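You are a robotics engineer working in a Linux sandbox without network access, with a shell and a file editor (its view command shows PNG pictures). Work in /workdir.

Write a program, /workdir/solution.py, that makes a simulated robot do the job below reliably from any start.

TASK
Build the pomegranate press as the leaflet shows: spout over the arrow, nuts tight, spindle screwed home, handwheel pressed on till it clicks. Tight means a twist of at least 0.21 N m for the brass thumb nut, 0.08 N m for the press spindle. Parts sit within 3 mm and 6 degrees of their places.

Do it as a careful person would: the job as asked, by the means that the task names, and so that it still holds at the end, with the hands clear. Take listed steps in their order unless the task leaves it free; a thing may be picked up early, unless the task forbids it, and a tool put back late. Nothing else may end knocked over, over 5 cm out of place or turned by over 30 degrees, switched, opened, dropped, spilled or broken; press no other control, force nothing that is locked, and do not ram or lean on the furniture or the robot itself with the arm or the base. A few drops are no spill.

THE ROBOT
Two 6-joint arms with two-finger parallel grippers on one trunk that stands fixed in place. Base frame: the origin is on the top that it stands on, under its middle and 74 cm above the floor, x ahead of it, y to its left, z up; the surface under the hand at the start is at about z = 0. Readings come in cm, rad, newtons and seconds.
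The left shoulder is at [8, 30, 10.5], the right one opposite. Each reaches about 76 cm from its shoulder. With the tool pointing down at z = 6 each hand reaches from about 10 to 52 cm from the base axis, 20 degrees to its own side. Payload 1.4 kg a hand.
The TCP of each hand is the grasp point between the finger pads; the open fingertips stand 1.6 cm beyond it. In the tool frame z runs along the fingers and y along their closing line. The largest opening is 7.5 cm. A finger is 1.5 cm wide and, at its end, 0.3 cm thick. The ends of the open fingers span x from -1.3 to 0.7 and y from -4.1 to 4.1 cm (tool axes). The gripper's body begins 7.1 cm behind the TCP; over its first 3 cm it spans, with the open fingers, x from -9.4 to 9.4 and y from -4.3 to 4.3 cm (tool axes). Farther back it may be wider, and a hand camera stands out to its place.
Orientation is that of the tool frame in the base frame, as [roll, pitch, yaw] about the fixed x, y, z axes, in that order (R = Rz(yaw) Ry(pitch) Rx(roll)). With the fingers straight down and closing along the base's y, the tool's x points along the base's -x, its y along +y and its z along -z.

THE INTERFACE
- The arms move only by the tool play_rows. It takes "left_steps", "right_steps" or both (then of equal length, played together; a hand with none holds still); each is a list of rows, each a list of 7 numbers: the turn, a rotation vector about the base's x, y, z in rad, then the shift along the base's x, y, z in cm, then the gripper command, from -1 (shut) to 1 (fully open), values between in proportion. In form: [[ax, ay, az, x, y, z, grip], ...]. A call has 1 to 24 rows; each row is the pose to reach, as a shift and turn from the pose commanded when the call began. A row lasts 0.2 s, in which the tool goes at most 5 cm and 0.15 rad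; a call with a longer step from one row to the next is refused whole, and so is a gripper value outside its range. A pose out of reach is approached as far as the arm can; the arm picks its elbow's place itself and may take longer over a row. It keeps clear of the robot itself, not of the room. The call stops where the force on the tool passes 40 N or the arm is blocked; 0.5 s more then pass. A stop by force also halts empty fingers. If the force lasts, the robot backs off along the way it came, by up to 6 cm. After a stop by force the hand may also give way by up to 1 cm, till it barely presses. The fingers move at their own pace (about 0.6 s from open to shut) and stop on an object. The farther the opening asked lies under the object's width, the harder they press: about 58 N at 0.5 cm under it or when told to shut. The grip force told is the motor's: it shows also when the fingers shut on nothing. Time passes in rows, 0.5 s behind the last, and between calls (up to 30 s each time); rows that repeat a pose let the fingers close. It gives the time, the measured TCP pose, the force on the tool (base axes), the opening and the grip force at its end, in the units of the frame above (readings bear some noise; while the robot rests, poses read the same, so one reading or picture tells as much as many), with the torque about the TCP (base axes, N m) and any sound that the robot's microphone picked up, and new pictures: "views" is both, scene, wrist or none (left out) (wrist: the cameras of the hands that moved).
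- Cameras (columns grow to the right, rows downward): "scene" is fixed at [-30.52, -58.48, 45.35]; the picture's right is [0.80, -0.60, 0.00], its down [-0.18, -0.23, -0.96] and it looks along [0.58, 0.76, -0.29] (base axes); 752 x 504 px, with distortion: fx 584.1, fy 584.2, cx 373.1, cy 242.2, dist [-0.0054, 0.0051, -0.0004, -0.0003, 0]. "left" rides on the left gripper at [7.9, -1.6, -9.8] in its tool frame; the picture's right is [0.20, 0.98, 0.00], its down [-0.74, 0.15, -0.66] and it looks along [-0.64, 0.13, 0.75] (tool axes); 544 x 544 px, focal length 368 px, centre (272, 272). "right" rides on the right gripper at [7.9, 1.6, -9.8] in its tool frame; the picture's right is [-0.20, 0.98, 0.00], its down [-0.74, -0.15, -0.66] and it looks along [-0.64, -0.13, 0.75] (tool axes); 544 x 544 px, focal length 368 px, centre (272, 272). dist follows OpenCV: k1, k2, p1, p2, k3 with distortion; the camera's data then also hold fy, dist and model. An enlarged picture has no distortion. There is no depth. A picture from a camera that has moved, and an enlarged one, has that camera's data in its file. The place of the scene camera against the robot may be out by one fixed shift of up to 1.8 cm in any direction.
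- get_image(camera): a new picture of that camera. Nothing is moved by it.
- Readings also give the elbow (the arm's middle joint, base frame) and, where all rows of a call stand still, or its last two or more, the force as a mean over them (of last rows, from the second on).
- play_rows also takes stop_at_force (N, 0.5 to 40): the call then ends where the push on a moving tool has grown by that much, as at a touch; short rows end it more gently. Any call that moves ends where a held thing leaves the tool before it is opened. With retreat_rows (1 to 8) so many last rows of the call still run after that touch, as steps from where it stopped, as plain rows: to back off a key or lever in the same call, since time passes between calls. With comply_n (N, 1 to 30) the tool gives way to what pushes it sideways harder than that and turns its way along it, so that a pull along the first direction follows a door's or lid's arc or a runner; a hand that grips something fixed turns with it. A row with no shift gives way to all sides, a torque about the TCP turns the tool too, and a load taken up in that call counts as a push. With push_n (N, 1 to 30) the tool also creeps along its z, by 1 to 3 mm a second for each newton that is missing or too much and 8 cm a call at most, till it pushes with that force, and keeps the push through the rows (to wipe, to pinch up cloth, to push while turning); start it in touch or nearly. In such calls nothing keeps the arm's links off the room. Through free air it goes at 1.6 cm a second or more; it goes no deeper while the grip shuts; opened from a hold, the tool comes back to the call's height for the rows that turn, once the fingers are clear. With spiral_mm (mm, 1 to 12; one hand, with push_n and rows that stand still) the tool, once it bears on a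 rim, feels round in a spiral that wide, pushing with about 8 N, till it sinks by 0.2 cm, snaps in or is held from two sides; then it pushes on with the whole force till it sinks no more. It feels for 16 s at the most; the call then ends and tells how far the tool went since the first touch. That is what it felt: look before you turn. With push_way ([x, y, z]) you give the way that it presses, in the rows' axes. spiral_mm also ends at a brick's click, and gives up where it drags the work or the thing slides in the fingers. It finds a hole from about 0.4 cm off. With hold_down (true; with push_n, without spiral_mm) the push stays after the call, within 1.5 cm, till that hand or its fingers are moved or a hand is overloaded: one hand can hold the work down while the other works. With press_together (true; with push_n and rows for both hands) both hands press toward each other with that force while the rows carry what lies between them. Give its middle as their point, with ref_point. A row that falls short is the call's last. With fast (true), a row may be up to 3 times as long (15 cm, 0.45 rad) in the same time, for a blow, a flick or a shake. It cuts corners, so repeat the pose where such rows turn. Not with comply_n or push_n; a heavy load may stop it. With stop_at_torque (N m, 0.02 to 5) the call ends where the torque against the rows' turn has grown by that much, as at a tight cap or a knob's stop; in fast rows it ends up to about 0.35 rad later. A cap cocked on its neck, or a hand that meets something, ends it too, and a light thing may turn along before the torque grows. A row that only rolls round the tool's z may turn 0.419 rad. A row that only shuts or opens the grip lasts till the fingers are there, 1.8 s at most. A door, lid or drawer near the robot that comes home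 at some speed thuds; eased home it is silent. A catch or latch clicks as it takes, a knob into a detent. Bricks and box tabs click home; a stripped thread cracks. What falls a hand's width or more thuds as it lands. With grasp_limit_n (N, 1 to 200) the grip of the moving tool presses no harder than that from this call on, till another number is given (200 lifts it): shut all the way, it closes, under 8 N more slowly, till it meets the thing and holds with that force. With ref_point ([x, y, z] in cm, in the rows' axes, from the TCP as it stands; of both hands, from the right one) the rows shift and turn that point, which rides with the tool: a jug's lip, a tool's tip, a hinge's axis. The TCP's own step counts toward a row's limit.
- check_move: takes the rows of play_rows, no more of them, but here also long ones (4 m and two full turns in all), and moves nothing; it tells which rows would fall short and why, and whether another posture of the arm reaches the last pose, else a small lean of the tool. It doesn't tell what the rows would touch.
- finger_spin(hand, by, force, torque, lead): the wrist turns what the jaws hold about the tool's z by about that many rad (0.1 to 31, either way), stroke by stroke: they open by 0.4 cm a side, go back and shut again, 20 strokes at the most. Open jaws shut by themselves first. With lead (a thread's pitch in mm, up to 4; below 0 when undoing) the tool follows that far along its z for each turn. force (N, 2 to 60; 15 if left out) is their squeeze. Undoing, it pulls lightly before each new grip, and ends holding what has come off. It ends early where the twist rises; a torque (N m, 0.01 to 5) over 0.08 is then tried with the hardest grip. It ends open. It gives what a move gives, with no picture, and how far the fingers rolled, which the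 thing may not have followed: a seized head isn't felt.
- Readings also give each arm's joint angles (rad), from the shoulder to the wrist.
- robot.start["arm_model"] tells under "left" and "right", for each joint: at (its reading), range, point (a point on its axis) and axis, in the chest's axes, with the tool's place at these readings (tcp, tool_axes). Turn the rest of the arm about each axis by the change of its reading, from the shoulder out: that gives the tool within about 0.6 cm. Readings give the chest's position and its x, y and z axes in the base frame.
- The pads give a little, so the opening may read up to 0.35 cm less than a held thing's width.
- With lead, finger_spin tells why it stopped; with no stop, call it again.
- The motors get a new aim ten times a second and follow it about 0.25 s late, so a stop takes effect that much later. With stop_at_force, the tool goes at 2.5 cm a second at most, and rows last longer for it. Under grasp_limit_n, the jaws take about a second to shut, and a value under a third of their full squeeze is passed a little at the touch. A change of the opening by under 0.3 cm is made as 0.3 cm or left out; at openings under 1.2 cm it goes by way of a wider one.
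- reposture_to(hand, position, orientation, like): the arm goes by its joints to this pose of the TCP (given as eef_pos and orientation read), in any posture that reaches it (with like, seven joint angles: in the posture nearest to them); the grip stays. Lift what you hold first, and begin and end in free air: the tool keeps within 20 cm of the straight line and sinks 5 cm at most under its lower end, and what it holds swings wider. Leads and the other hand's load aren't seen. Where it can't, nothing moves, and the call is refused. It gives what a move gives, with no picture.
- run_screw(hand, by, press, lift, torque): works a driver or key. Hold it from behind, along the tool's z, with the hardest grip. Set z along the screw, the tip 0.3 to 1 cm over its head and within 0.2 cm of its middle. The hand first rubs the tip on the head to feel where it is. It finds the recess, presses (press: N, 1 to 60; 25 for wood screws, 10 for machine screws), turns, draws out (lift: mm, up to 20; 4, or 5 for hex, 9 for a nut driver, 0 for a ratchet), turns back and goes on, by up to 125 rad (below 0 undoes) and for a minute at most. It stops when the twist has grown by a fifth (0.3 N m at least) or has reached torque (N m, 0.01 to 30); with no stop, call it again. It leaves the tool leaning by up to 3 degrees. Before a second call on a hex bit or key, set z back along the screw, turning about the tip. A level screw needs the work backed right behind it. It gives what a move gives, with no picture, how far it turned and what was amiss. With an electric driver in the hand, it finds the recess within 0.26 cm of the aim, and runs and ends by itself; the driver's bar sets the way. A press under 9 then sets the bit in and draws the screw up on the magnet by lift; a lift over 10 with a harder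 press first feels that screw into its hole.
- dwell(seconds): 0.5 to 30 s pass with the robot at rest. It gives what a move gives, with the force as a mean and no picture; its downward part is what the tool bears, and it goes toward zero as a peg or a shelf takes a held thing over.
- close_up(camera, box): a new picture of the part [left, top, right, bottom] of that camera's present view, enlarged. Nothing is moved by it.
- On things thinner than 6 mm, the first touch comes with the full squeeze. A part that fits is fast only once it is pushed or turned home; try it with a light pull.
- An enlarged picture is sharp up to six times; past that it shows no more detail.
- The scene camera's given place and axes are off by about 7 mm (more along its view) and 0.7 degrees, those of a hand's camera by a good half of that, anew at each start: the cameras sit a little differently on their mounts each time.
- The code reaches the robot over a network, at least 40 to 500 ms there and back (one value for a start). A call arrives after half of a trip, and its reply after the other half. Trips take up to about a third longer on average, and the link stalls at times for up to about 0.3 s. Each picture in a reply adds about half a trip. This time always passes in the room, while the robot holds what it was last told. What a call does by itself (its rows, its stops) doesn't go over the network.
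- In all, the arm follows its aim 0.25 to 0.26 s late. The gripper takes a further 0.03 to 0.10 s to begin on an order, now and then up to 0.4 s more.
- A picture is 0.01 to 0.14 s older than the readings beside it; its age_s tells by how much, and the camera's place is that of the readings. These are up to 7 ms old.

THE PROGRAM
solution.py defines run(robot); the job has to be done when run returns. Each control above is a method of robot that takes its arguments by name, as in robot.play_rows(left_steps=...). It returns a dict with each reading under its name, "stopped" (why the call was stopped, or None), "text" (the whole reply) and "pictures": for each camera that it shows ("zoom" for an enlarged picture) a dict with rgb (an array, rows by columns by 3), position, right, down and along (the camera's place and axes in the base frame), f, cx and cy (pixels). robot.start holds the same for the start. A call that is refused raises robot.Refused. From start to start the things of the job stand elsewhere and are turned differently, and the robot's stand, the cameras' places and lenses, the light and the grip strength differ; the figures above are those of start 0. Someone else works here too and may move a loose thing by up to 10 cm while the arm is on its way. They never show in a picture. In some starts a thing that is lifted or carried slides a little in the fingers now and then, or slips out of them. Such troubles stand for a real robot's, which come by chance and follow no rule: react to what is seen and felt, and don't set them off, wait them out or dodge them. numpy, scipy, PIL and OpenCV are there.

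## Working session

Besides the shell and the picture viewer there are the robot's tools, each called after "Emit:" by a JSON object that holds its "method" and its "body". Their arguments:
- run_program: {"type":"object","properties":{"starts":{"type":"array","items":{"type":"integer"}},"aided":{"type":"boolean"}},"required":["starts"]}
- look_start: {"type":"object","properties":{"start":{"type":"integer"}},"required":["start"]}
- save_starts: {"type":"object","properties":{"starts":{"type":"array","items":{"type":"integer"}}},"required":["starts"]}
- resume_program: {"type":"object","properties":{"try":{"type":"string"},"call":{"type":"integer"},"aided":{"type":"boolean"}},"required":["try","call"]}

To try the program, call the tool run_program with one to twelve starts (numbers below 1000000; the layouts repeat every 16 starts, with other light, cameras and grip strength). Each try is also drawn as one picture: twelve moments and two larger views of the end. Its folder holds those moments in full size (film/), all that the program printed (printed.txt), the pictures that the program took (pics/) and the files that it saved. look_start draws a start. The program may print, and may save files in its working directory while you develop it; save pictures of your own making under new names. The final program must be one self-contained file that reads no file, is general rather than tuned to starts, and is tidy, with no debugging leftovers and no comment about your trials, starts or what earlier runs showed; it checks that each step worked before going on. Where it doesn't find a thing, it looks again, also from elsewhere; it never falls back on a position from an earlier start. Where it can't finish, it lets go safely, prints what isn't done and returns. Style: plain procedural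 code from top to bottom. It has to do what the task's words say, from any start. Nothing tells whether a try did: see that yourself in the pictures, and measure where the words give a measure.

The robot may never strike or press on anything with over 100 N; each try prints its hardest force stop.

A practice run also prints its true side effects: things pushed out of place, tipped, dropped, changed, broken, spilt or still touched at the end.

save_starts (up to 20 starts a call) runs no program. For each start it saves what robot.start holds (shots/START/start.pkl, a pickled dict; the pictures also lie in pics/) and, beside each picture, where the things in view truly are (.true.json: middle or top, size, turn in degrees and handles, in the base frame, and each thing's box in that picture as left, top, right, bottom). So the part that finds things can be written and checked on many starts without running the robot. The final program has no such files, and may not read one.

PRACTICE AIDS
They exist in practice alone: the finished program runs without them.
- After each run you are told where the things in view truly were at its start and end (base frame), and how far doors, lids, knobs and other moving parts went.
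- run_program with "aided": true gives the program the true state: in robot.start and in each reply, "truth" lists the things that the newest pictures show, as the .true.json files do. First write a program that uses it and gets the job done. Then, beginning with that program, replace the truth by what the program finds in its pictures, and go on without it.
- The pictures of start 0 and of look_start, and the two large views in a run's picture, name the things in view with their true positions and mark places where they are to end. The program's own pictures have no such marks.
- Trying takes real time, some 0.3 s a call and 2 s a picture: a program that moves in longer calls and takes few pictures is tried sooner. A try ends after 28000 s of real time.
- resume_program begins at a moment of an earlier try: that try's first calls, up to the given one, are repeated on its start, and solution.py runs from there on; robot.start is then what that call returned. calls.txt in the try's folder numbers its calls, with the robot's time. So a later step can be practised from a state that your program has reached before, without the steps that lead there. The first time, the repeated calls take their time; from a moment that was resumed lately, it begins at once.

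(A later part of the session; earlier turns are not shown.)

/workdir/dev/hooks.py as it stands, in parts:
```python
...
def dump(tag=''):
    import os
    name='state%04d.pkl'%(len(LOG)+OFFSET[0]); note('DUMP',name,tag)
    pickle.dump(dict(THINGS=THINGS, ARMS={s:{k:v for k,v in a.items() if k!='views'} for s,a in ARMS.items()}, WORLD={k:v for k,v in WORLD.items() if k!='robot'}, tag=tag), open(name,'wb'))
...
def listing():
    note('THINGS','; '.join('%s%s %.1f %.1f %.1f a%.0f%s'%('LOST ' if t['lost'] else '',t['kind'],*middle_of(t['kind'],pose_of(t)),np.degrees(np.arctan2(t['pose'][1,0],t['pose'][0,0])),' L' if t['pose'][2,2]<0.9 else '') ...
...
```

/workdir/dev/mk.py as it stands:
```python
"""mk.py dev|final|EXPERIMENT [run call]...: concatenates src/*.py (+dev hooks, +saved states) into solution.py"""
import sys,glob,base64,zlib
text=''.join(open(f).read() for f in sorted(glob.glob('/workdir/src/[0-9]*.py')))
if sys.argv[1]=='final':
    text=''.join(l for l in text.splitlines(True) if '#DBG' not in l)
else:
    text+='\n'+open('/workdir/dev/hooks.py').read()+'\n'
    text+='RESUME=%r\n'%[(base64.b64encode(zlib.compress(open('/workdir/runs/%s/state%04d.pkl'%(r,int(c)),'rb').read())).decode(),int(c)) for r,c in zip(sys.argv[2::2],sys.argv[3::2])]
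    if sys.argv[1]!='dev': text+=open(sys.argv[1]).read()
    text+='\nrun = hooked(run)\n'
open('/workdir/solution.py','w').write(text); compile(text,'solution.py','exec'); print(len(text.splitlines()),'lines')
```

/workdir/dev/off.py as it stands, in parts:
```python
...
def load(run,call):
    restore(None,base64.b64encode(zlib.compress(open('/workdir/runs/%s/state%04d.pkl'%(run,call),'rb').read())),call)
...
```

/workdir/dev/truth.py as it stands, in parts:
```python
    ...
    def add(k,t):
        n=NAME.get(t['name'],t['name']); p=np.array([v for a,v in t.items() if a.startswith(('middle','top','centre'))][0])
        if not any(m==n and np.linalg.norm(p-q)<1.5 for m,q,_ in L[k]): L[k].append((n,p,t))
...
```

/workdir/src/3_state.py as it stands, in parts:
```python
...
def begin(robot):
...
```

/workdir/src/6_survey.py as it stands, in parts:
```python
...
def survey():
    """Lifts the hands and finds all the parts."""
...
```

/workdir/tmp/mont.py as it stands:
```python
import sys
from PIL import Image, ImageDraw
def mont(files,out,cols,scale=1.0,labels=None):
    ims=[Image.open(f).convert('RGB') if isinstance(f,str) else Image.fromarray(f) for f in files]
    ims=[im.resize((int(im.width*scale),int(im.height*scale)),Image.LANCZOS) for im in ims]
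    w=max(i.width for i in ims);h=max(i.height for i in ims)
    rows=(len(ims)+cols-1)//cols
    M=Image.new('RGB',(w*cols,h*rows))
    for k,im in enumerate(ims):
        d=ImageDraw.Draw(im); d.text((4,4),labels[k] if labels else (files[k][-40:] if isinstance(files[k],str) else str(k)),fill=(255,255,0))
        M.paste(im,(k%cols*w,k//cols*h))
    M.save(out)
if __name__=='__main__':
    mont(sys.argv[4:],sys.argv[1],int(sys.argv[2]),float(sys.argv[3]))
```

```bash
cd /workdir; python - <<'EOF'
import json,glob,numpy as np
names=set()
for s in range(16):
    seen={}
    for f in sorted(glob.glob(f'/workdir/shots/{s}/pics/*.true.json')):
        d=json.load(open(f)); d=d if isinstance(d,list) else d.get('things')
        for t in d: seen[t['name']]=t; names.add(t['name'])
    b=seen.get('press frame'); h=[t for n,t in seen.items() if 'hous' in n or 'blender' in n]
    print(s, b and (b['centre'],b['yaw']), [(t['name'],t.get('centre'),t.get('yaw'),t.get('size')) for t in h])
print(names)
EOF
cat > dev/e10.py <<'EOF'
def run(robot):
    begin(robot)
    try: survey()
    finally: listing(); dump('survey')
EOF
python dev/mk.py dev/e10.py
```

```text
0 None []
1 None []
2 None []
3 None []
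4 None []
5 None []
6 None []
7 None []
8 None []
9 None []
10 None []
11 None []
12 None []
13 None []
14 None []
15 None []
{'washer', 'basket hoop', 'pressing plunger', 'crossbar', 'oak stave', 'brass thumb nut', 'basket floor', 'press spindle', 'juice pan'}
1885 lines
```

Emit:
{"method": "run_program", "body": {"starts": [17,19,20,21,22,23,24,25,26,27,28,29], "aided": true}}

```text
start 17: the program ran to its end; ended at 122 s after 49 calls; force stops 0; side effects: none; picture: runs/021_start17/film.png
truly, at the start (base frame, cm): juice pan middle [12.2, 46.5, 1.1], turned -4.0 degrees; basket floor middle [44.6, 48.5, 0.9], turned -86.0 degrees; oak stave middle [15.7, 9.0, 4.3], turned -96.0 degrees; oak stave middle [15.3, 4.5, 4.3], turned -96.0 degrees; oak stave middle [14.8, 0.1, 4.3], turned -96.0 degrees; oak stave middle [14.3, -4.4, 4.3], turned -96.0 degrees; oak stave middle [20.5, 8.5, 4.3], turned -96.0 degrees; oak stave middle [20.0, 4.0, 4.3], turned -96.0 degrees; oak stave middle [19.6, -0.4, 4.3], turned -96.0 degrees; oak stave middle [19.1, -4.9, 4.3], turned -96.0 degrees; basket hoop middle [44.2, 8.1, 0.9], turned -98.0 degrees; pressing plunger middle [32.2, 58.3, 4.2], turned -77.0 degrees; crossbar middle [44.2, 29.5, 0.8], turned -99.0 degrees; brass thumb nut middle [25.5, -13.0, 1.0], turned -172.0 degrees; press spindle middle [55.7, 0.0, 1.2], turned -114.0 degrees; handwheel middle [56.7, 60.9, 1.2], turned 169.0 degrees
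truly, at the end (base frame, cm): juice pan middle [12.2, 46.5, 1.1], turned -4.0 degrees; basket floor middle [44.6, 48.5, 0.9], turned -86.0 degrees; oak stave middle [15.7, 9.0, 4.3], turned -96.0 degrees; oak stave middle [15.3, 4.5, 4.3], turned -96.0 degrees; oak stave middle [20.5, 8.5, 4.3], turned -96.0 degrees; oak stave middle [20.0, 4.0, 4.3], turned -96.0 degrees; oak stave middle [19.6, -0.4, 4.3], turned -96.0 degrees; oak stave middle [19.1, -4.9, 4.3], turned -96.0 degrees; basket hoop middle [44.2, 8.1, 0.9], turned -98.0 degrees; pressing plunger middle [32.2, 58.3, 4.2], turned -77.0 degrees; crossbar middle [44.2, 29.5, 0.8], turned -99.0 degrees; washer middle [37.1, -2.9, 2.7], turned -96.0 degrees; washer middle [36.7, -6.9, 2.7], turned -96.0 degrees; brass thumb nut middle [25.5, -13.0, 1.0], turned -172.0 degrees; press spindle middle [55.7, 0.0, 1.2], turned -114.0 degrees; handwheel middle [56.7, 60.9, 1.2], turned 169.0 degrees
ution.py", line 1882, in run
    try: survey()
         ~~~~~~^^
  File "solution.py", line 1260, in survey
    base = find_base()
  File "solution.py", line 1246, in find_base
    raise Trouble("the base of the press is not to be found")
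<run_path>.Trouble: the base of the press is not to be found

calls 49 cpu 20

start 19: the program ran to its end; ended at 208 s after 71 calls; force stops 0; side effects: none; picture: runs/021_start19/film.png
truly, at the start (base frame, cm): juice pan middle [27.6, 52.3, 1.1], turned -110.0 degrees; basket floor middle [45.0, 48.5, 0.9], turned -90.0 degrees; oak stave middle [17.4, 12.1, 4.3], turned -110.0 degrees; oak stave middle [15.8, 7.9, 4.3], turned -110.0 degrees; oak stave middle [14.3, 3.6, 4.3], turned -110.0 degrees; oak stave middle [12.7, -0.6, 4.3], turned -110.0 degrees; oak stave middle [21.9, 10.4, 4.3], turned -110.0 degrees; oak stave middle [20.3, 6.2, 4.3], turned -110.0 degrees; oak stave middle [18.8, 2.0, 4.3], turned -110.0 degrees; oak stave middle [17.3, -2.2, 4.3], turned -110.0 degrees; basket hoop middle [33.8, 8.0, 0.9], turned -83.0 degrees; pressing plunger middle [45.9, 61.8, 4.2], turned -114.0 degrees; crossbar middle [46.8, 28.4, 0.8], turned -95.0 degrees; washer middle [41.1, -3.0, 2.7], turned -90.0 degrees; washer middle [41.1, -7.0, 2.7], turned -90.0 degrees; brass thumb nut middle [30.8, -12.5, 1.0], turned -115.0 degrees
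truly, at the end (base frame, cm): juice pan middle [27.6, 52.3, 1.1], turned -110.0 degrees; basket floor middle [45.0, 48.5, 0.9], turned -90.0 degrees; oak stave middle [17.4, 12.1, 4.3], turned -110.0 degrees; oak stave middle [15.8, 7.9, 4.3], turned -110.0 degrees; oak stave middle [14.3, 3.6, 4.3], turned -110.0 degrees; oak stave middle [12.7, -0.6, 4.3], turned -110.0 degrees; oak stave middle [21.9, 10.4, 4.3], turned -110.0 degrees; oak stave middle [20.3, 6.2, 4.3], turned -110.0 degrees; oak stave middle [18.8, 2.0, 4.3], turned -110.0 degrees; oak stave middle [17.3, -2.2, 4.3], turned -110.0 degrees; basket hoop middle [33.8, 8.0, 0.9], turned -83.0 degrees; pressing plunger middle [45.9, 61.8, 4.2], turned -114.0 degrees; crossbar middle [46.8, 28.4, 0.8], turned -95.0 degrees; washer middle [41.1, -3.0, 2.7], turned -90.0 degrees; washer middle [41.1, -7.0, 2.7], turned -90.0 degrees; brass thumb nut middle [30.8, -12.5, 1.0], turned -115.0 degrees
calls 71 cpu 92

start 20: the program ran to its end; ended at 127 s after 55 calls; force stops 0; side effects: none; picture: runs/021_start20/film.png
truly, at the start (base frame, cm): juice pan middle [21.3, 49.5, 1.1], turned -80.0 degrees; basket floor middle [43.8, 47.6, 0.9], turned -102.0 degrees; oak stave middle [20.6, 8.5, 4.3], turned -111.0 degrees; oak stave middle [19.0, 4.3, 4.3], turned -111.0 degrees; oak stave middle [17.4, 0.1, 4.3], turned -111.0 degrees; oak stave middle [15.7, -4.1, 4.3], turned -111.0 degrees; oak stave middle [25.1, 6.8, 4.3], turned -111.0 degrees; oak stave middle [23.5, 2.6, 4.3], turned -111.0 degrees; oak stave middle [21.8, -1.6, 4.3], turned -111.0 degrees; oak stave middle [20.2, -5.8, 4.3], turned -111.0 degrees; basket hoop middle [39.3, 9.6, 0.9], turned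 -90.0 degrees; pressing plunger middle [39.1, 61.3, 4.2], turned -105.0 degrees; crossbar middle [42.3, 27.8, 0.8], turned -85.0 degrees; washer middle [38.5, -3.0, 2.7], turned -79.0 degrees; washer middle [39.3, -6.9, 2.7], turned -79.0 degrees; brass thumb nut middle [59.1, 1.3, 1.0], turned -140.0 degrees
truly, at the end (base frame, cm): juice pan middle [21.3, 49.5, 1.1], turned -80.0 degrees; basket floor middle [43.8, 47.6, 0.9], turned -102.0 degrees; oak stave middle [20.6, 8.5, 4.3], turned -111.0 degrees; oak stave middle [19.0, 4.3, 4.3], turned -111.0 degrees; oak stave middle [17.4, 0.1, 4.3], turned -111.0 degrees; oak stave middle [15.7, -4.1, 4.3], turned -111.0 degrees; oak stave middle [25.1, 6.8, 4.3], turned -111.0 degrees; oak stave middle [23.5, 2.6, 4.3], turned -111.0 degrees; oak stave middle [21.8, -1.6, 4.3], turned -111.0 degrees; oak stave middle [20.2, -5.8, 4.3], turned -111.0 degrees; basket hoop middle [39.3, 9.6, 0.9], turned -90.0 degrees; pressing plunger middle [39.1, 61.3, 4.2], turned -105.0 degrees; crossbar middle [42.3, 27.8, 0.8], turned -85.0 degrees; washer middle [38.5, -3.0, 2.7], turned -79.0 degrees; washer middle [39.3, -6.9, 2.7], turned -79.0 degrees; brass thumb nut middle [59.1, 1.3, 1.0], turned -140.0 degrees
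ution.py", line 1882, in run
    try: survey()
         ~~~~~~^^
  File "solution.py", line 1260, in survey
    base = find_base()
  File "solution.py", line 1246, in find_base
    raise Trouble("the base of the press is not to be found")
<run_path>.Trouble: the base of the press is not to be found

calls 55 cpu 22

start 21: the program ran to its end; ended at 257 s after 77 calls; force stops 0; side effects: none; picture: runs/021_start21/film.png
truly, at the start (base frame, cm): juice pan middle [27.1, 48.7, 1.1], turned -90.0 degrees; basket floor middle [43.5, 48.0, 0.9], turned -87.0 degrees; oak stave middle [14.2, 11.6, 4.3], turned -81.0 degrees; oak stave middle [14.9, 7.1, 4.3], turned -81.0 degrees; oak stave middle [15.6, 2.7, 4.3], turned -81.0 degrees; oak stave middle [16.4, -1.8, 4.3], turned -81.0 degrees; oak stave middle [18.9, 12.3, 4.3], turned -81.0 degrees; oak stave middle [19.6, 7.9, 4.3], turned -81.0 degrees; oak stave middle [20.4, 3.5, 4.3], turned -81.0 degrees; oak stave middle [21.1, -1.0, 4.3], turned -81.0 degrees; basket hoop middle [41.6, 6.4, 0.9], turned -88.0 degrees; pressing plunger middle [41.5, 62.2, 4.2], turned 0.0 degrees; crossbar middle [42.0, 26.9, 0.8], turned -83.0 degrees; brass thumb nut middle [45.9, 22.6, 1.0], turned 169.0 degrees; brass thumb nut middle [17.8, -10.9, 1.0], turned -102.0 degrees; press spindle middle [27.3, -6.8, 1.2], turned -57.0 degrees
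truly, at the end (base frame, cm): juice pan middle [27.1, 48.7, 1.1], turned -90.0 degrees; basket floor middle [43.5, 48.0, 0.9], turned -87.0 degrees; oak stave middle [14.2, 11.6, 4.3], turned -81.0 degrees; oak stave middle [14.9, 7.1, 4.3], turned -81.0 degrees; oak stave middle [15.6, 2.7, 4.3], turned -81.0 degrees; oak stave middle [16.4, -1.8, 4.3], turned -81.0 degrees; oak stave middle [18.9, 12.3, 4.3], turned -81.0 degrees; oak stave middle [19.6, 7.9, 4.3], turned -81.0 degrees; oak stave middle [21.1, -1.0, 4.3], turned -81.0 degrees; basket hoop middle [41.6, 6.4, 0.9], turned -88.0 degrees; pressing plunger middle [41.5, 62.2, 4.2], turned 0.0 degrees; crossbar middle [42.0, 26.9, 0.8], turned -83.0 degrees; washer middle [48.0, -4.3, 2.7], turned -82.0 degrees; washer middle [48.5, -8.3, 2.7], turned -82.0 degrees; brass thumb nut middle [45.9, 22.6, 1.0], turned 169.0 degrees; brass thumb nut middle [17.8, -10.9, 1.0], turned -102.0 degrees
calls 77 cpu 116

start 22: the program ran to its end; ended at 112 s after 45 calls; force stops 0; side effects: none; picture: runs/021_start22/film.png
truly, at the start (base frame, cm): juice pan middle [19.8, 50.5, 1.1], turned -84.0 degrees; basket floor middle [43.1, 48.8, 0.9], turned -72.0 degrees; oak stave middle [14.9, 11.3, 4.3], turned -82.0 degrees; oak stave middle [15.6, 6.9, 4.3], turned -82.0 degrees; oak stave middle [16.2, 2.4, 4.3], turned -82.0 degrees; oak stave middle [16.9, -2.0, 4.3], turned -82.0 degrees; oak stave middle [19.7, 12.0, 4.3], turned -82.0 degrees; oak stave middle [20.3, 7.6, 4.3], turned -82.0 degrees; oak stave middle [21.0, 3.1, 4.3], turned -82.0 degrees; oak stave middle [21.6, -1.4, 4.3], turned -82.0 degrees; basket hoop middle [43.0, 7.9, 0.9], turned -82.0 degrees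; pressing plunger middle [34.7, 62.2, 4.2], turned -82.0 degrees; crossbar middle [43.3, 28.1, 0.8], turned -80.0 degrees; washer middle [40.5, -5.2, 2.7], turned -89.0 degrees; washer middle [40.5, -9.2, 2.7], turned -89.0 degrees; brass thumb nut middle [41.6, 5.6, 1.0], turned 89.0 degrees
truly, at the end (base frame, cm): juice pan middle [19.8, 50.5, 1.1], turned -84.0 degrees; basket floor middle [43.1, 48.8, 0.9], turned -72.0 degrees; oak stave middle [14.9, 11.3, 4.3], turned -82.0 degrees; oak stave middle [15.6, 6.9, 4.3], turned -82.0 degrees; oak stave middle [16.2, 2.4, 4.3], turned -82.0 degrees; oak stave middle [16.9, -2.0, 4.3], turned -82.0 degrees; oak stave middle [19.7, 12.0, 4.3], turned -82.0 degrees; oak stave middle [20.3, 7.6, 4.3], turned -82.0 degrees; oak stave middle [21.0, 3.1, 4.3], turned -82.0 degrees; oak stave middle [21.6, -1.4, 4.3], turned -82.0 degrees; basket hoop middle [43.0, 7.9, 0.9], turned -82.0 degrees; pressing plunger middle [34.7, 62.2, 4.2], turned -82.0 degrees; crossbar middle [43.3, 28.1, 0.8], turned -80.0 degrees; washer middle [40.5, -5.2, 2.7], turned -89.0 degrees; washer middle [40.5, -9.2, 2.7], turned -89.0 degrees; brass thumb nut middle [41.6, 5.6, 1.0], turned 89.0 degrees
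calls 45 cpu 43

start 23: the program ran to its end; ended at 146 s after 56 calls; force stops 0; side effects: none; picture: runs/021_start23/film.png
truly, at the start (base frame, cm): juice pan middle [14.0, 50.9, 1.1], turned 61.0 degrees; basket floor middle [41.0, 50.1, 0.9], turned 90.0 degrees; oak stave middle [23.5, 12.0, 4.3], turned -91.0 degrees; oak stave middle [23.4, 7.5, 4.3], turned -91.0 degrees; oak stave middle [23.3, 3.0, 4.3], turned -91.0 degrees; oak stave middle [23.2, -1.5, 4.3], turned -91.0 degrees; oak stave middle [28.3, 11.9, 4.3], turned -91.0 degrees; oak stave middle [28.2, 7.4, 4.3], turned -91.0 degrees; oak stave middle [28.1, 2.9, 4.3], turned -91.0 degrees; oak stave middle [28.0, -1.6, 4.3], turned -91.0 degrees; basket hoop middle [38.6, 8.2, 0.9], turned -96.0 degrees; pressing plunger middle [38.5, 62.4, 4.2], turned -79.0 degrees; crossbar middle [44.3, 29.5, 0.8], turned 82.0 degrees; washer middle [45.5, -6.5, 2.7], turned -96.0 degrees; washer middle [45.1, -10.5, 2.7], turned -96.0 degrees; brass thumb nut middle [17.6, -5.4, 1.0], turned -141.0 degrees
truly, at the end (base frame, cm): juice pan middle [14.0, 50.9, 1.1], turned 61.0 degrees; basket floor middle [41.0, 50.1, 0.9], turned 90.0 degrees; oak stave middle [23.5, 12.0, 4.3], turned -91.0 degrees; oak stave middle [23.4, 7.5, 4.3], turned -91.0 degrees; oak stave middle [23.3, 3.0, 4.3], turned -91.0 degrees; oak stave middle [23.2, -1.5, 4.3], turned -91.0 degrees; oak stave middle [28.3, 11.9, 4.3], turned -91.0 degrees; oak stave middle [28.2, 7.4, 4.3], turned -91.0 degrees; oak stave middle [28.1, 2.9, 4.3], turned -91.0 degrees; oak stave middle [28.0, -1.6, 4.3], turned -91.0 degrees; basket hoop middle [38.6, 8.2, 0.9], turned -96.0 degrees; pressing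 plunger middle [38.5, 62.4, 4.2], turned -79.0 degrees; crossbar middle [44.3, 29.5, 0.8], turned 82.0 degrees; washer middle [45.5, -6.5, 2.7], turned -96.0 degrees; washer middle [45.1, -10.5, 2.7], turned -96.0 degrees; brass thumb nut middle [17.6, -5.4, 1.0], turned -141.0 degrees
ution.py", line 1882, in run
    try: survey()
         ~~~~~~^^
  File "solution.py", line 1260, in survey
    base = find_base()
  File "solution.py", line 1246, in find_base
    raise Trouble("the base of the press is not to be found")
<run_path>.Trouble: the base of the press is not to be found

calls 56 cpu 23

start 24: the program ran to its end; ended at 276 s after 90 calls; force stops 0; side effects: none; picture: runs/021_start24/film.png
truly, at the start (base frame, cm): juice pan middle [4.2, 64.0, 1.1], turned 158.0 degrees; basket floor middle [38.9, 72.8, 0.9], turned -92.0 degrees; oak stave middle [14.8, 30.3, 4.3], turned -83.0 degrees; oak stave middle [15.3, 25.9, 4.3], turned -83.0 degrees; oak stave middle [15.8, 21.4, 4.3], turned -83.0 degrees; oak stave middle [16.3, 16.9, 4.3], turned -83.0 degrees; oak stave middle [19.5, 30.9, 4.3], turned -83.0 degrees; oak stave middle [20.1, 26.4, 4.3], turned -83.0 degrees; oak stave middle [20.6, 22.0, 4.3], turned -83.0 degrees; oak stave middle [21.1, 17.5, 4.3], turned -83.0 degrees; basket hoop middle [33.4, 34.4, 0.9], turned -89.0 degrees; pressing plunger middle [38.0, 87.4, 4.2], turned -30.0 degrees; crossbar middle [39.9, 54.0, 0.8], turned -86.0 degrees; washer middle [36.1, 22.0, 2.7], turned -90.0 degrees; washer middle [36.1, 18.0, 2.7], turned -90.0 degrees; brass thumb nut middle [36.0, 54.7, 1.0], turned -41.0 degrees
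truly, at the end (base frame, cm): juice pan middle [4.2, 64.0, 1.1], turned 158.0 degrees; basket floor middle [38.9, 72.8, 0.9], turned -92.0 degrees; oak stave middle [14.8, 30.3, 4.3], turned -83.0 degrees; oak stave middle [15.3, 25.9, 4.3], turned -83.0 degrees; oak stave middle [15.8, 21.4, 4.3], turned -83.0 degrees; oak stave middle [16.3, 16.9, 4.3], turned -83.0 degrees; oak stave middle [19.5, 30.9, 4.3], turned -83.0 degrees; oak stave middle [20.1, 26.4, 4.3], turned -83.0 degrees; oak stave middle [20.6, 22.0, 4.3], turned -83.0 degrees; oak stave middle [21.1, 17.5, 4.3], turned -83.0 degrees; basket hoop middle [33.4, 34.4, 0.9], turned -89.0 degrees; pressing plunger middle [38.0, 87.4, 4.2], turned -30.0 degrees; crossbar middle [39.9, 54.0, 0.8], turned -86.0 degrees; washer middle [36.1, 22.0, 2.7], turned -90.0 degrees; washer middle [36.1, 18.0, 2.7], turned -90.0 degrees; brass thumb nut middle [36.0, 54.7, 1.0], turned -41.0 degrees
calls 90 cpu 130

start 25: the program ran to its end; ended at 122 s after 46 calls; force stops 0; side effects: none; picture: runs/021_start25/film.png
truly, at the start (base frame, cm): juice pan middle [23.0, 33.1, 1.1], turned -96.0 degrees; basket floor middle [42.6, 29.3, 0.9], turned -103.0 degrees; oak stave middle [19.1, -10.4, 4.3], turned -89.0 degrees; oak stave middle [19.1, -14.9, 4.3], turned -89.0 degrees; oak stave middle [19.2, -19.4, 4.3], turned -89.0 degrees; oak stave middle [19.2, -23.9, 4.3], turned -89.0 degrees; oak stave middle [23.9, -10.3, 4.3], turned -89.0 degrees; oak stave middle [23.9, -14.8, 4.3], turned -89.0 degrees; oak stave middle [24.0, -19.3, 4.3], turned -89.0 degrees; basket hoop middle [38.1, -12.6, 0.9], turned -5.0 degrees; pressing plunger middle [37.4, 43.2, 4.2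], turned -89.0 degrees; crossbar middle [44.2, 9.0, 0.8], turned -100.0 degrees; washer middle [42.2, -23.1, 2.7], turned -94.0 degrees; washer middle [41.9, -27.1, 2.7], turned -94.0 degrees; brass thumb nut middle [39.8, 4.6, 1.3], turned -91.0 degrees; brass thumb nut middle [43.2, -5.2, 1.0], turned 38.0 degrees
truly, at the end (base frame, cm): juice pan middle [23.0, 33.1, 1.1], turned -96.0 degrees; basket floor middle [42.6, 29.3, 0.9], turned -103.0 degrees; oak stave middle [19.1, -10.4, 4.3], turned -89.0 degrees; oak stave middle [23.9, -10.3, 4.3], turned -89.0 degrees; oak stave middle [23.9, -14.8, 4.3], turned -89.0 degrees; oak stave middle [24.0, -19.3, 4.3], turned -89.0 degrees; oak stave middle [24.0, -23.8, 4.3], turned -89.0 degrees; basket hoop middle [38.1, -12.6, 0.9], turned -5.0 degrees; pressing plunger middle [37.4, 43.2, 4.2], turned -89.0 degrees; crossbar middle [44.2, 9.0, 0.8], turned -100.0 degrees; washer middle [42.2, -23.1, 2.7], turned -94.0 degrees; washer middle [41.9, -27.1, 2.7], turned -94.0 degrees; brass thumb nut middle [39.8, 4.6, 1.3], turned -91.0 degrees; brass thumb nut middle [43.2, -5.2, 1.0], turned 38.0 degrees; press spindle middle [48.4, -10.8, 1.2], turned -116.0 degrees; parts board middle [41.5, -25.1, 1.3], turned -94.0 degrees
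calls 46 cpu 43

start 26: the program ran to its end; ended at 144 s after 51 calls; force stops 0; side effects: none; picture: runs/021_start26/film.png
truly, at the start (base frame, cm): juice pan middle [24.1, 29.4, 1.1], turned -4.0 degrees; basket floor middle [43.0, 28.2, 0.9], turned -101.0 degrees; oak stave middle [21.7, -8.8, 4.3], turned -89.0 degrees; oak stave middle [21.8, -13.3, 4.3], turned -89.0 degrees; oak stave middle [21.8, -17.8, 4.3], turned -89.0 degrees; oak stave middle [21.9, -22.3, 4.3], turned -89.0 degrees; oak stave middle [26.6, -13.3, 4.3], turned -89.0 degrees; oak stave middle [26.6, -17.8, 4.3], turned -89.0 degrees; oak stave middle [26.7, -22.3, 4.3], turned -89.0 degrees; basket hoop middle [43.8, -12.3, 0.9], turned 175.0 degrees; pressing plunger middle [41.8, 46.0, 4.2], turned -131.0 degrees; crossbar middle [44.0, 8.8, 0.8], turned -76.0 degrees; washer middle [44.3, -25.4, 2.7], turned -72.0 degrees; washer middle [45.6, -29.2, 2.7], turned -72.0 degrees; brass thumb nut middle [12.9, -14.4, 1.0], turned -107.0 degrees; brass thumb nut middle [15.7, -23.0, 1.0], turned 57.0 degrees
truly, at the end (base frame, cm): juice pan middle [24.1, 29.4, 1.1], turned -4.0 degrees; basket floor middle [43.0, 28.2, 0.9], turned -101.0 degrees; oak stave middle [21.7, -8.8, 4.3], turned -89.0 degrees; oak stave middle [21.8, -13.3, 4.3], turned -89.0 degrees; oak stave middle [21.8, -17.8, 4.3], turned -89.0 degrees; oak stave middle [21.9, -22.3, 4.3], turned -89.0 degrees; oak stave middle [26.7, -22.3, 4.3], turned -89.0 degrees; basket hoop middle [43.8, -12.3, 0.9], turned 175.0 degrees; pressing plunger middle [41.8, 46.0, 4.2], turned -131.0 degrees; crossbar middle [44.0, 8.8, 0.8], turned -76.0 degrees; washer middle [44.3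, -25.4, 2.7], turned -72.0 degrees; washer middle [45.6, -29.2, 2.7], turned -72.0 degrees; brass thumb nut middle [12.9, -14.4, 1.0], turned -107.0 degrees; brass thumb nut middle [15.7, -23.0, 1.0], turned 57.0 degrees; press spindle middle [25.5, -30.8, 1.2], turned 50.0 degrees; handwheel middle [60.7, 37.1, 1.2], turned -61.0 degrees
calls 51 cpu 65

start 27: the program ran to its end; ended at 508 s after 152 calls; force stops 0; side effects: none; picture: runs/021_start27/film.png
truly, at the start (base frame, cm): juice pan middle [16.6, 48.3, 1.1], turned -87.0 degrees; basket floor middle [45.0, 49.9, 0.9], turned -87.0 degrees; oak stave middle [21.0, 7.6, 4.3], turned -79.0 degrees; oak stave middle [21.8, 3.1, 4.3], turned -79.0 degrees; oak stave middle [22.6, -1.3, 4.3], turned -79.0 degrees; oak stave middle [23.4, -5.7, 4.3], turned -79.0 degrees; oak stave middle [25.7, 8.4, 4.3], turned -79.0 degrees; oak stave middle [26.5, 4.0, 4.3], turned -79.0 degrees; oak stave middle [27.3, -0.4, 4.3], turned -79.0 degrees; oak stave middle [28.1, -4.8, 4.3], turned -79.0 degrees; basket hoop middle [37.4, 9.0, 0.9], turned -90.0 degrees; pressing plunger middle [40.6, 62.4, 4.2], turned -83.0 degrees; crossbar middle [45.0, 29.0, 0.8], turned -79.0 degrees; washer middle [44.2, -4.2, 2.7], turned -103.0 degrees; washer middle [43.3, -8.1, 2.7], turned -103.0 degrees; brass thumb nut middle [48.4, 9.4, 1.0], turned -95.0 degrees
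truly, at the end (base frame, cm): juice pan middle [16.6, 48.3, 1.1], turned -87.0 degrees; basket floor middle [45.0, 49.9, 0.9], turned -87.0 degrees; oak stave middle [21.0, 7.6, 4.3], turned -79.0 degrees; oak stave middle [21.8, 3.1, 4.3], turned -79.0 degrees; oak stave middle [22.6, -1.3, 4.3], turned -79.0 degrees; oak stave middle [23.4, -5.7, 4.3], turned -79.0 degrees; oak stave middle [25.7, 8.4, 4.3], turned -79.0 degrees; oak stave middle [26.5, 4.0, 4.3], turned -79.0 degrees; oak stave middle [27.3, -0.4, 4.3], turned -79.0 degrees; oak stave middle [28.1, -4.8, 4.3], turned -79.0 degrees; basket hoop middle [37.4, 9.0, 0.9], turned -90.0 degrees; pressing plunger middle [40.6, 62.4, 4.2], turned -83.0 degrees; crossbar middle [45.0, 29.0, 0.8], turned -79.0 degrees; washer middle [44.2, -4.2, 2.7], turned -103.0 degrees; washer middle [43.3, -8.1, 2.7], turned -103.0 degrees; brass thumb nut middle [48.4, 9.4, 1.0], turned -95.0 degrees
calls 152 cpu 259

start 28: the program ran to its end; ended at 389 s after 131 calls; force stops 0; side effects: none; picture: runs/021_start28/film.png
truly, at the start (base frame, cm): juice pan middle [18.5, 53.8, 1.1], turned 55.0 degrees; basket floor middle [38.3, 48.1, 0.9], turned -71.0 degrees; oak stave middle [22.1, 10.3, 4.3], turned -90.0 degrees; oak stave middle [22.1, 5.8, 4.3], turned -90.0 degrees; oak stave middle [22.1, 1.3, 4.3], turned -90.0 degrees; oak stave middle [22.1, -3.2, 4.3], turned -90.0 degrees; oak stave middle [26.9, 10.3, 4.3], turned -90.0 degrees; oak stave middle [26.9, 5.8, 4.3], turned -90.0 degrees; oak stave middle [26.9, 1.3, 4.3], turned -90.0 degrees; oak stave middle [26.9, -3.2, 4.3], turned -90.0 degrees; basket hoop middle [39.2, 7.8, 0.9], turned 179.0 degrees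; pressing plunger middle [36.8, 61.8, 4.2], turned -69.0 degrees; crossbar middle [43.4, 27.2, 0.8], turned -80.0 degrees; washer middle [40.3, -3.7, 2.7], turned -88.0 degrees; washer middle [40.4, -7.7, 2.7], turned -88.0 degrees; brass thumb nut middle [16.4, 6.3, 1.0], turned 144.0 degrees
truly, at the end (base frame, cm): juice pan middle [18.5, 53.8, 1.1], turned 55.0 degrees; basket floor middle [38.3, 48.1, 0.9], turned -71.0 degrees; oak stave middle [22.1, 10.3, 4.3], turned -90.0 degrees; oak stave middle [22.1, 5.8, 4.3], turned -90.0 degrees; oak stave middle [22.1, 1.3, 4.3], turned -90.0 degrees; oak stave middle [22.1, -3.2, 4.3], turned -90.0 degrees; oak stave middle [26.9, 10.3, 4.3], turned -90.0 degrees; oak stave middle [26.9, 5.8, 4.3], turned -90.0 degrees; oak stave middle [26.9, 1.3, 4.3], turned -90.0 degrees; oak stave middle [26.9, -3.2, 4.3], turned -90.0 degrees; basket hoop middle [39.2, 7.8, 0.9], turned 179.0 degrees; pressing plunger middle [36.8, 61.8, 4.2], turned -69.0 degrees; crossbar middle [43.4, 27.2, 0.8], turned -80.0 degrees; washer middle [40.3, -3.7, 2.7], turned -88.0 degrees; washer middle [40.4, -7.7, 2.7], turned -88.0 degrees; brass thumb nut middle [16.4, 6.3, 1.0], turned 144.0 degrees
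calls 131 cpu 206

start 29: the program ran to its end; ended at 136 s after 50 calls; force stops 0; side effects: none; picture: runs/021_start29/film.png
truly, at the start (base frame, cm): juice pan middle [13.2, 51.6, 1.1], turned -133.0 degrees; basket floor middle [41.3, 48.0, 0.9], turned -103.0 degrees; oak stave middle [13.5, 23.2, 4.3], turned -95.0 degrees; oak stave middle [13.1, 18.8, 4.3], turned -95.0 degrees; oak stave middle [12.6, 14.3, 4.3], turned -95.0 degrees; oak stave middle [12.2, 9.8, 4.3], turned -95.0 degrees; oak stave middle [18.3, 22.8, 4.3], turned -95.0 degrees; oak stave middle [17.8, 18.3, 4.3], turned -95.0 degrees; oak stave middle [17.4, 13.8, 4.3], turned -95.0 degrees; oak stave middle [17.0, 9.4, 4.3], turned -95.0 degrees; basket hoop middle [43.0, 8.2, 0.9], turned -93.0 degrees; pressing plunger middle [43.3, 62.6, 4.2], turned -92.0 degrees; crossbar middle [41.6, 28.3, 0.8], turned -86.0 degrees; washer middle [35.6, -5.5, 2.7], turned -96.0 degrees; washer middle [35.2, -9.5, 2.7], turned -96.0 degrees; brass thumb nut middle [42.8, -4.3, 2.8], turned -18.0 degrees
truly, at the end (base frame, cm): juice pan middle [13.2, 51.6, 1.1], turned -133.0 degrees; oak stave middle [13.5, 23.2, 4.3], turned -95.0 degrees; oak stave middle [13.1, 18.8, 4.3], turned -95.0 degrees; oak stave middle [12.6, 14.3, 4.3], turned -95.0 degrees; oak stave middle [12.2, 9.8, 4.3], turned -95.0 degrees; oak stave middle [18.3, 22.8, 4.3], turned -95.0 degrees; oak stave middle [17.8, 18.3, 4.3], turned -95.0 degrees; oak stave middle [17.4, 13.8, 4.3], turned -95.0 degrees; oak stave middle [17.0, 9.4, 4.3], turned -95.0 degrees; basket hoop middle [43.0, 8.2, 0.9], turned -93.0 degrees; pressing plunger middle [43.3, 62.6, 4.2], turned -92.0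 degrees; crossbar middle [41.6, 28.3, 0.8], turned -86.0 degrees; washer middle [35.6, -5.5, 2.7], turned -96.0 degrees; washer middle [35.2, -9.5, 2.7], turned -96.0 degrees; brass thumb nut middle [42.8, -4.3, 2.8], turned -18.0 degrees; brass thumb nut middle [45.6, 17.8, 1.0], turned 161.0 degrees
calls 50 cpu 55
```

```bash
cd /workdir; for r in runs/021_*; do echo $r; grep -h "THINGS" $r/notes.txt | cut -c1-420; done
```

```text
runs/021_start17
49: THINGS LOST base 55.2 34.0 9.9 a151 pics 20
runs/021_start19
71: THINGS base 29.2 28.2 9.9 a-89; rack 16.8 4.9 1.0 a71; bar 46.0 28.9 0.8 a86; pan 26.5 52.5 1.0 a-109; floor 43.9 49.0 0.7 a1; hoop 33.3 8.3 1.1 a0; block 40.2 -4.6 1.4 a1; plunger 44.7 62.4 4.2 a0; wheel 59.4 58.7 1.1 a0; nut 52.5 -2.4 0.7 a0; nut 30.7 -12.3 0.6 a0; spindle 48.2 12.5 1.1 a-128 L pics 33
runs/021_start20
55: THINGS LOST base 30.6 27.4 9.9 a90 pics 23
runs/021_start21
77: THINGS base 31.7 27.7 9.9 a-90; rack 19.1 5.0 1.0 a99; bar 43.8 26.5 0.8 a96; pan 29.1 48.5 0.9 a-91; floor 45.4 47.6 0.7 a3; hoop 43.1 5.9 1.1 a0; block 49.1 -6.9 1.3 a8; plunger 43.5 61.9 4.2 a0; wheel 65.9 59.9 1.1 a0; nut 47.6 22.1 0.7 a0; nut 19.2 -11.2 0.6 a0; spindle 28.7 -7.1 1.2 a164 L pics 35
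runs/021_start22
45: THINGS base 30.5 27.7 9.9 a-90; rack 18.6 4.7 1.0 a98; bar 43.7 27.8 0.8 a100; pan 20.5 50.4 0.9 a-84; floor 43.6 48.6 0.7 a18; hoop 43.4 7.6 1.1 a0; block 40.3 -7.6 1.3 a0; plunger 35.3 62.1 4.1 a0; wheel 57.4 62.7 1.1 a0; nut 45.8 11.7 2.5 a0; nut 42.0 5.2 0.8 a0; spindle 43.1 49.0 2.9 a-72 L pics 20
runs/021_start23
56: THINGS LOST base 24.8 29.5 9.9 a58 pics 23
runs/021_start24
90: THINGS base 27.6 52.7 9.9 a-91; rack 20.0 23.6 1.0 a96; bar 42.6 53.4 0.8 a93; pan 6.9 63.9 1.2 a157; floor 41.9 72.3 0.7 a-3; hoop 35.7 33.8 1.1 a0; block 37.6 19.4 1.3 a-1; plunger 41.3 86.9 4.2 a0; wheel 58.4 85.7 1.1 a0; nut 38.7 54.2 0.8 a0; nut 36.4 11.9 0.8 a0; spindle 54.5 18.4 1.2 a41 L pics 40
runs/021_start25
46: THINGS base 29.8 7.7 9.9 a-90; rack 21.3 -17.5 1.0 a91; bar 44.1 8.7 0.7 a80; pan 22.9 32.9 0.9 a-96; floor 42.5 29.1 0.6 a32; hoop 37.9 -13.0 1.1 a0; block 41.3 -25.5 1.3 a-4; plunger 37.4 43.0 4.1 a0; wheel 57.9 42.4 1.1 a0; nut 43.1 -5.6 0.7 a0; nut 39.9 4.2 1.3 a-91 L; spindle 48.4 -11.2 1.1 a106 L pics 20
runs/021_start26
51: THINGS base 30.5 7.1 9.9 a-91; rack 24.2 -16.4 1.0 a90; bar 44.5 7.6 0.8 a103; pan 25.0 28.8 1.1 a-5; floor 43.9 27.2 0.7 a32; hoop 43.9 -13.5 1.1 a0; block 44.2 -28.8 1.3 a18; plunger 43.0 45.0 4.2 a0; wheel 61.8 35.7 1.1 a0; nut 12.9 -15.1 0.7 a0; nut 15.5 -23.8 0.7 a0; spindle 25.4 -31.9 1.2 a7 L pics 23
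runs/021_start27
152: THINGS base 29.2 27.0 9.9 a-91; rack 23.1 0.5 1.0 a99; bar 44.3 27.6 0.8 a100; pan 16.4 47.7 0.9 a-89; floor 44.8 48.6 0.7 a2; hoop 36.1 7.8 1.1 a0; block 41.6 -7.3 1.4 a-15; plunger 40.7 61.3 4.2 a0; wheel 59.0 55.8 1.1 a0; nut 47.3 7.9 0.7 a0; nut 11.3 9.3 0.8 a0; LOST spindle 26.3 -22.7 2.9 a-9 L pics 72
runs/021_start28
131: THINGS base 30.9 28.5 9.9 a-90; rack 25.3 4.0 1.0 a90; bar 44.4 27.7 0.8 a100; pan 19.4 54.4 1.0 a55; floor 39.3 48.6 0.7 a19; hoop 40.0 8.3 1.1 a0; block 40.6 -5.3 1.3 a2; plunger 37.7 62.4 4.2 a0; wheel 54.1 62.3 1.1 a0; nut 17.2 6.8 0.7 a0; LOST nut 16.8 5.9 3.0 a0 L; spindle 66.6 -0.5 1.2 a60 L pics 61
runs/021_start29
50: THINGS base 28.4 28.4 9.9 a-89; rack 13.8 16.4 1.0 a86; bar 40.1 28.9 0.8 a94; pan 11.6 51.7 1.1 a-131; floor 39.5 48.7 0.7 a33; hoop 41.8 8.7 1.1 a0; block 33.8 -7.0 1.4 a-5; plunger 41.2 63.3 4.1 a0; wheel 53.5 60.7 1.1 a0; nut 41.8 -3.8 2.5 a0; nut 44.3 18.4 1.1 a0 L; spindle 50.9 -6.2 1.1 a31 L pics 22
```

```bash
cd /workdir; for s in 17 20 23; do grep -vE "settle" runs/021_start$s/notes.txt | head -14 | cut -c1-150; ls runs/021_start$s/v*.jpg | head -4; done; python tmp/mont.py tmp/m.png 3 0.55 $(for s in 17 20 23; do ls runs/021_start$s/v*.jpg | head -1; done) $(for s in 17 20 23; do ls runs/021_start$s/v*.jpg | head -2 | tail -1; done)
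```

```text
1: fingers left 1.00 0.97
4: fingers right 0.99 1.81
9: fingers left 0.98 0.33
9: fits 
9: detect base 0.93 [30.5  29.02  0.  ]
9: fits base:0.94/315/1.3
12: fingers right 0.98 0.36
12: fits 
14: fingers right 0.95 0.57
14: fits 
16: fingers right 0.98 0.57
16: fits 
18: fingers right 0.98 0.57
18: fits 
runs/021_start17/v0009.jpg
runs/021_start17/v0012.jpg
runs/021_start17/v0014.jpg
runs/021_start17/v0016.jpg
1: fingers left 0.98 2.47
4: fingers right 0.98 1.14
9: fingers left 0.95 0.64
9: fits 
9: detect base 0.94 [29.44 27.72  0.  ]
9: fits base:0.95/321/1.1
12: fingers right 0.99 0.54
12: fits 
14: fingers right 0.98 0.30
14: fits 
16: fingers right 0.98 0.48
16: fits 
18: fingers right 1.00 0.15
18: fits 
runs/021_start20/v0009.jpg
runs/021_start20/v0012.jpg
runs/021_start20/v0014.jpg
runs/021_start20/v0016.jpg
1: fingers left 0.98 1.94
4: fingers right 0.99 1.22
9: fingers left 0.94 0.78
9: fits 
9: detect base 0.94 [30.5  29.04  0.  ]
9: fits base:0.94/324/0.8
12: fingers right 0.99 0.62
12: fits 
14: fingers right 0.97 0.67
14: fits 
16: fingers right 0.98 0.31
16: fits 
18: fingers right 1.00 0.77
18: fits 
runs/021_start23/v0009.jpg
runs/021_start23/v0012.jpg
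runs/021_start23/v0014.jpg
runs/021_start23/v0016.jpg
```

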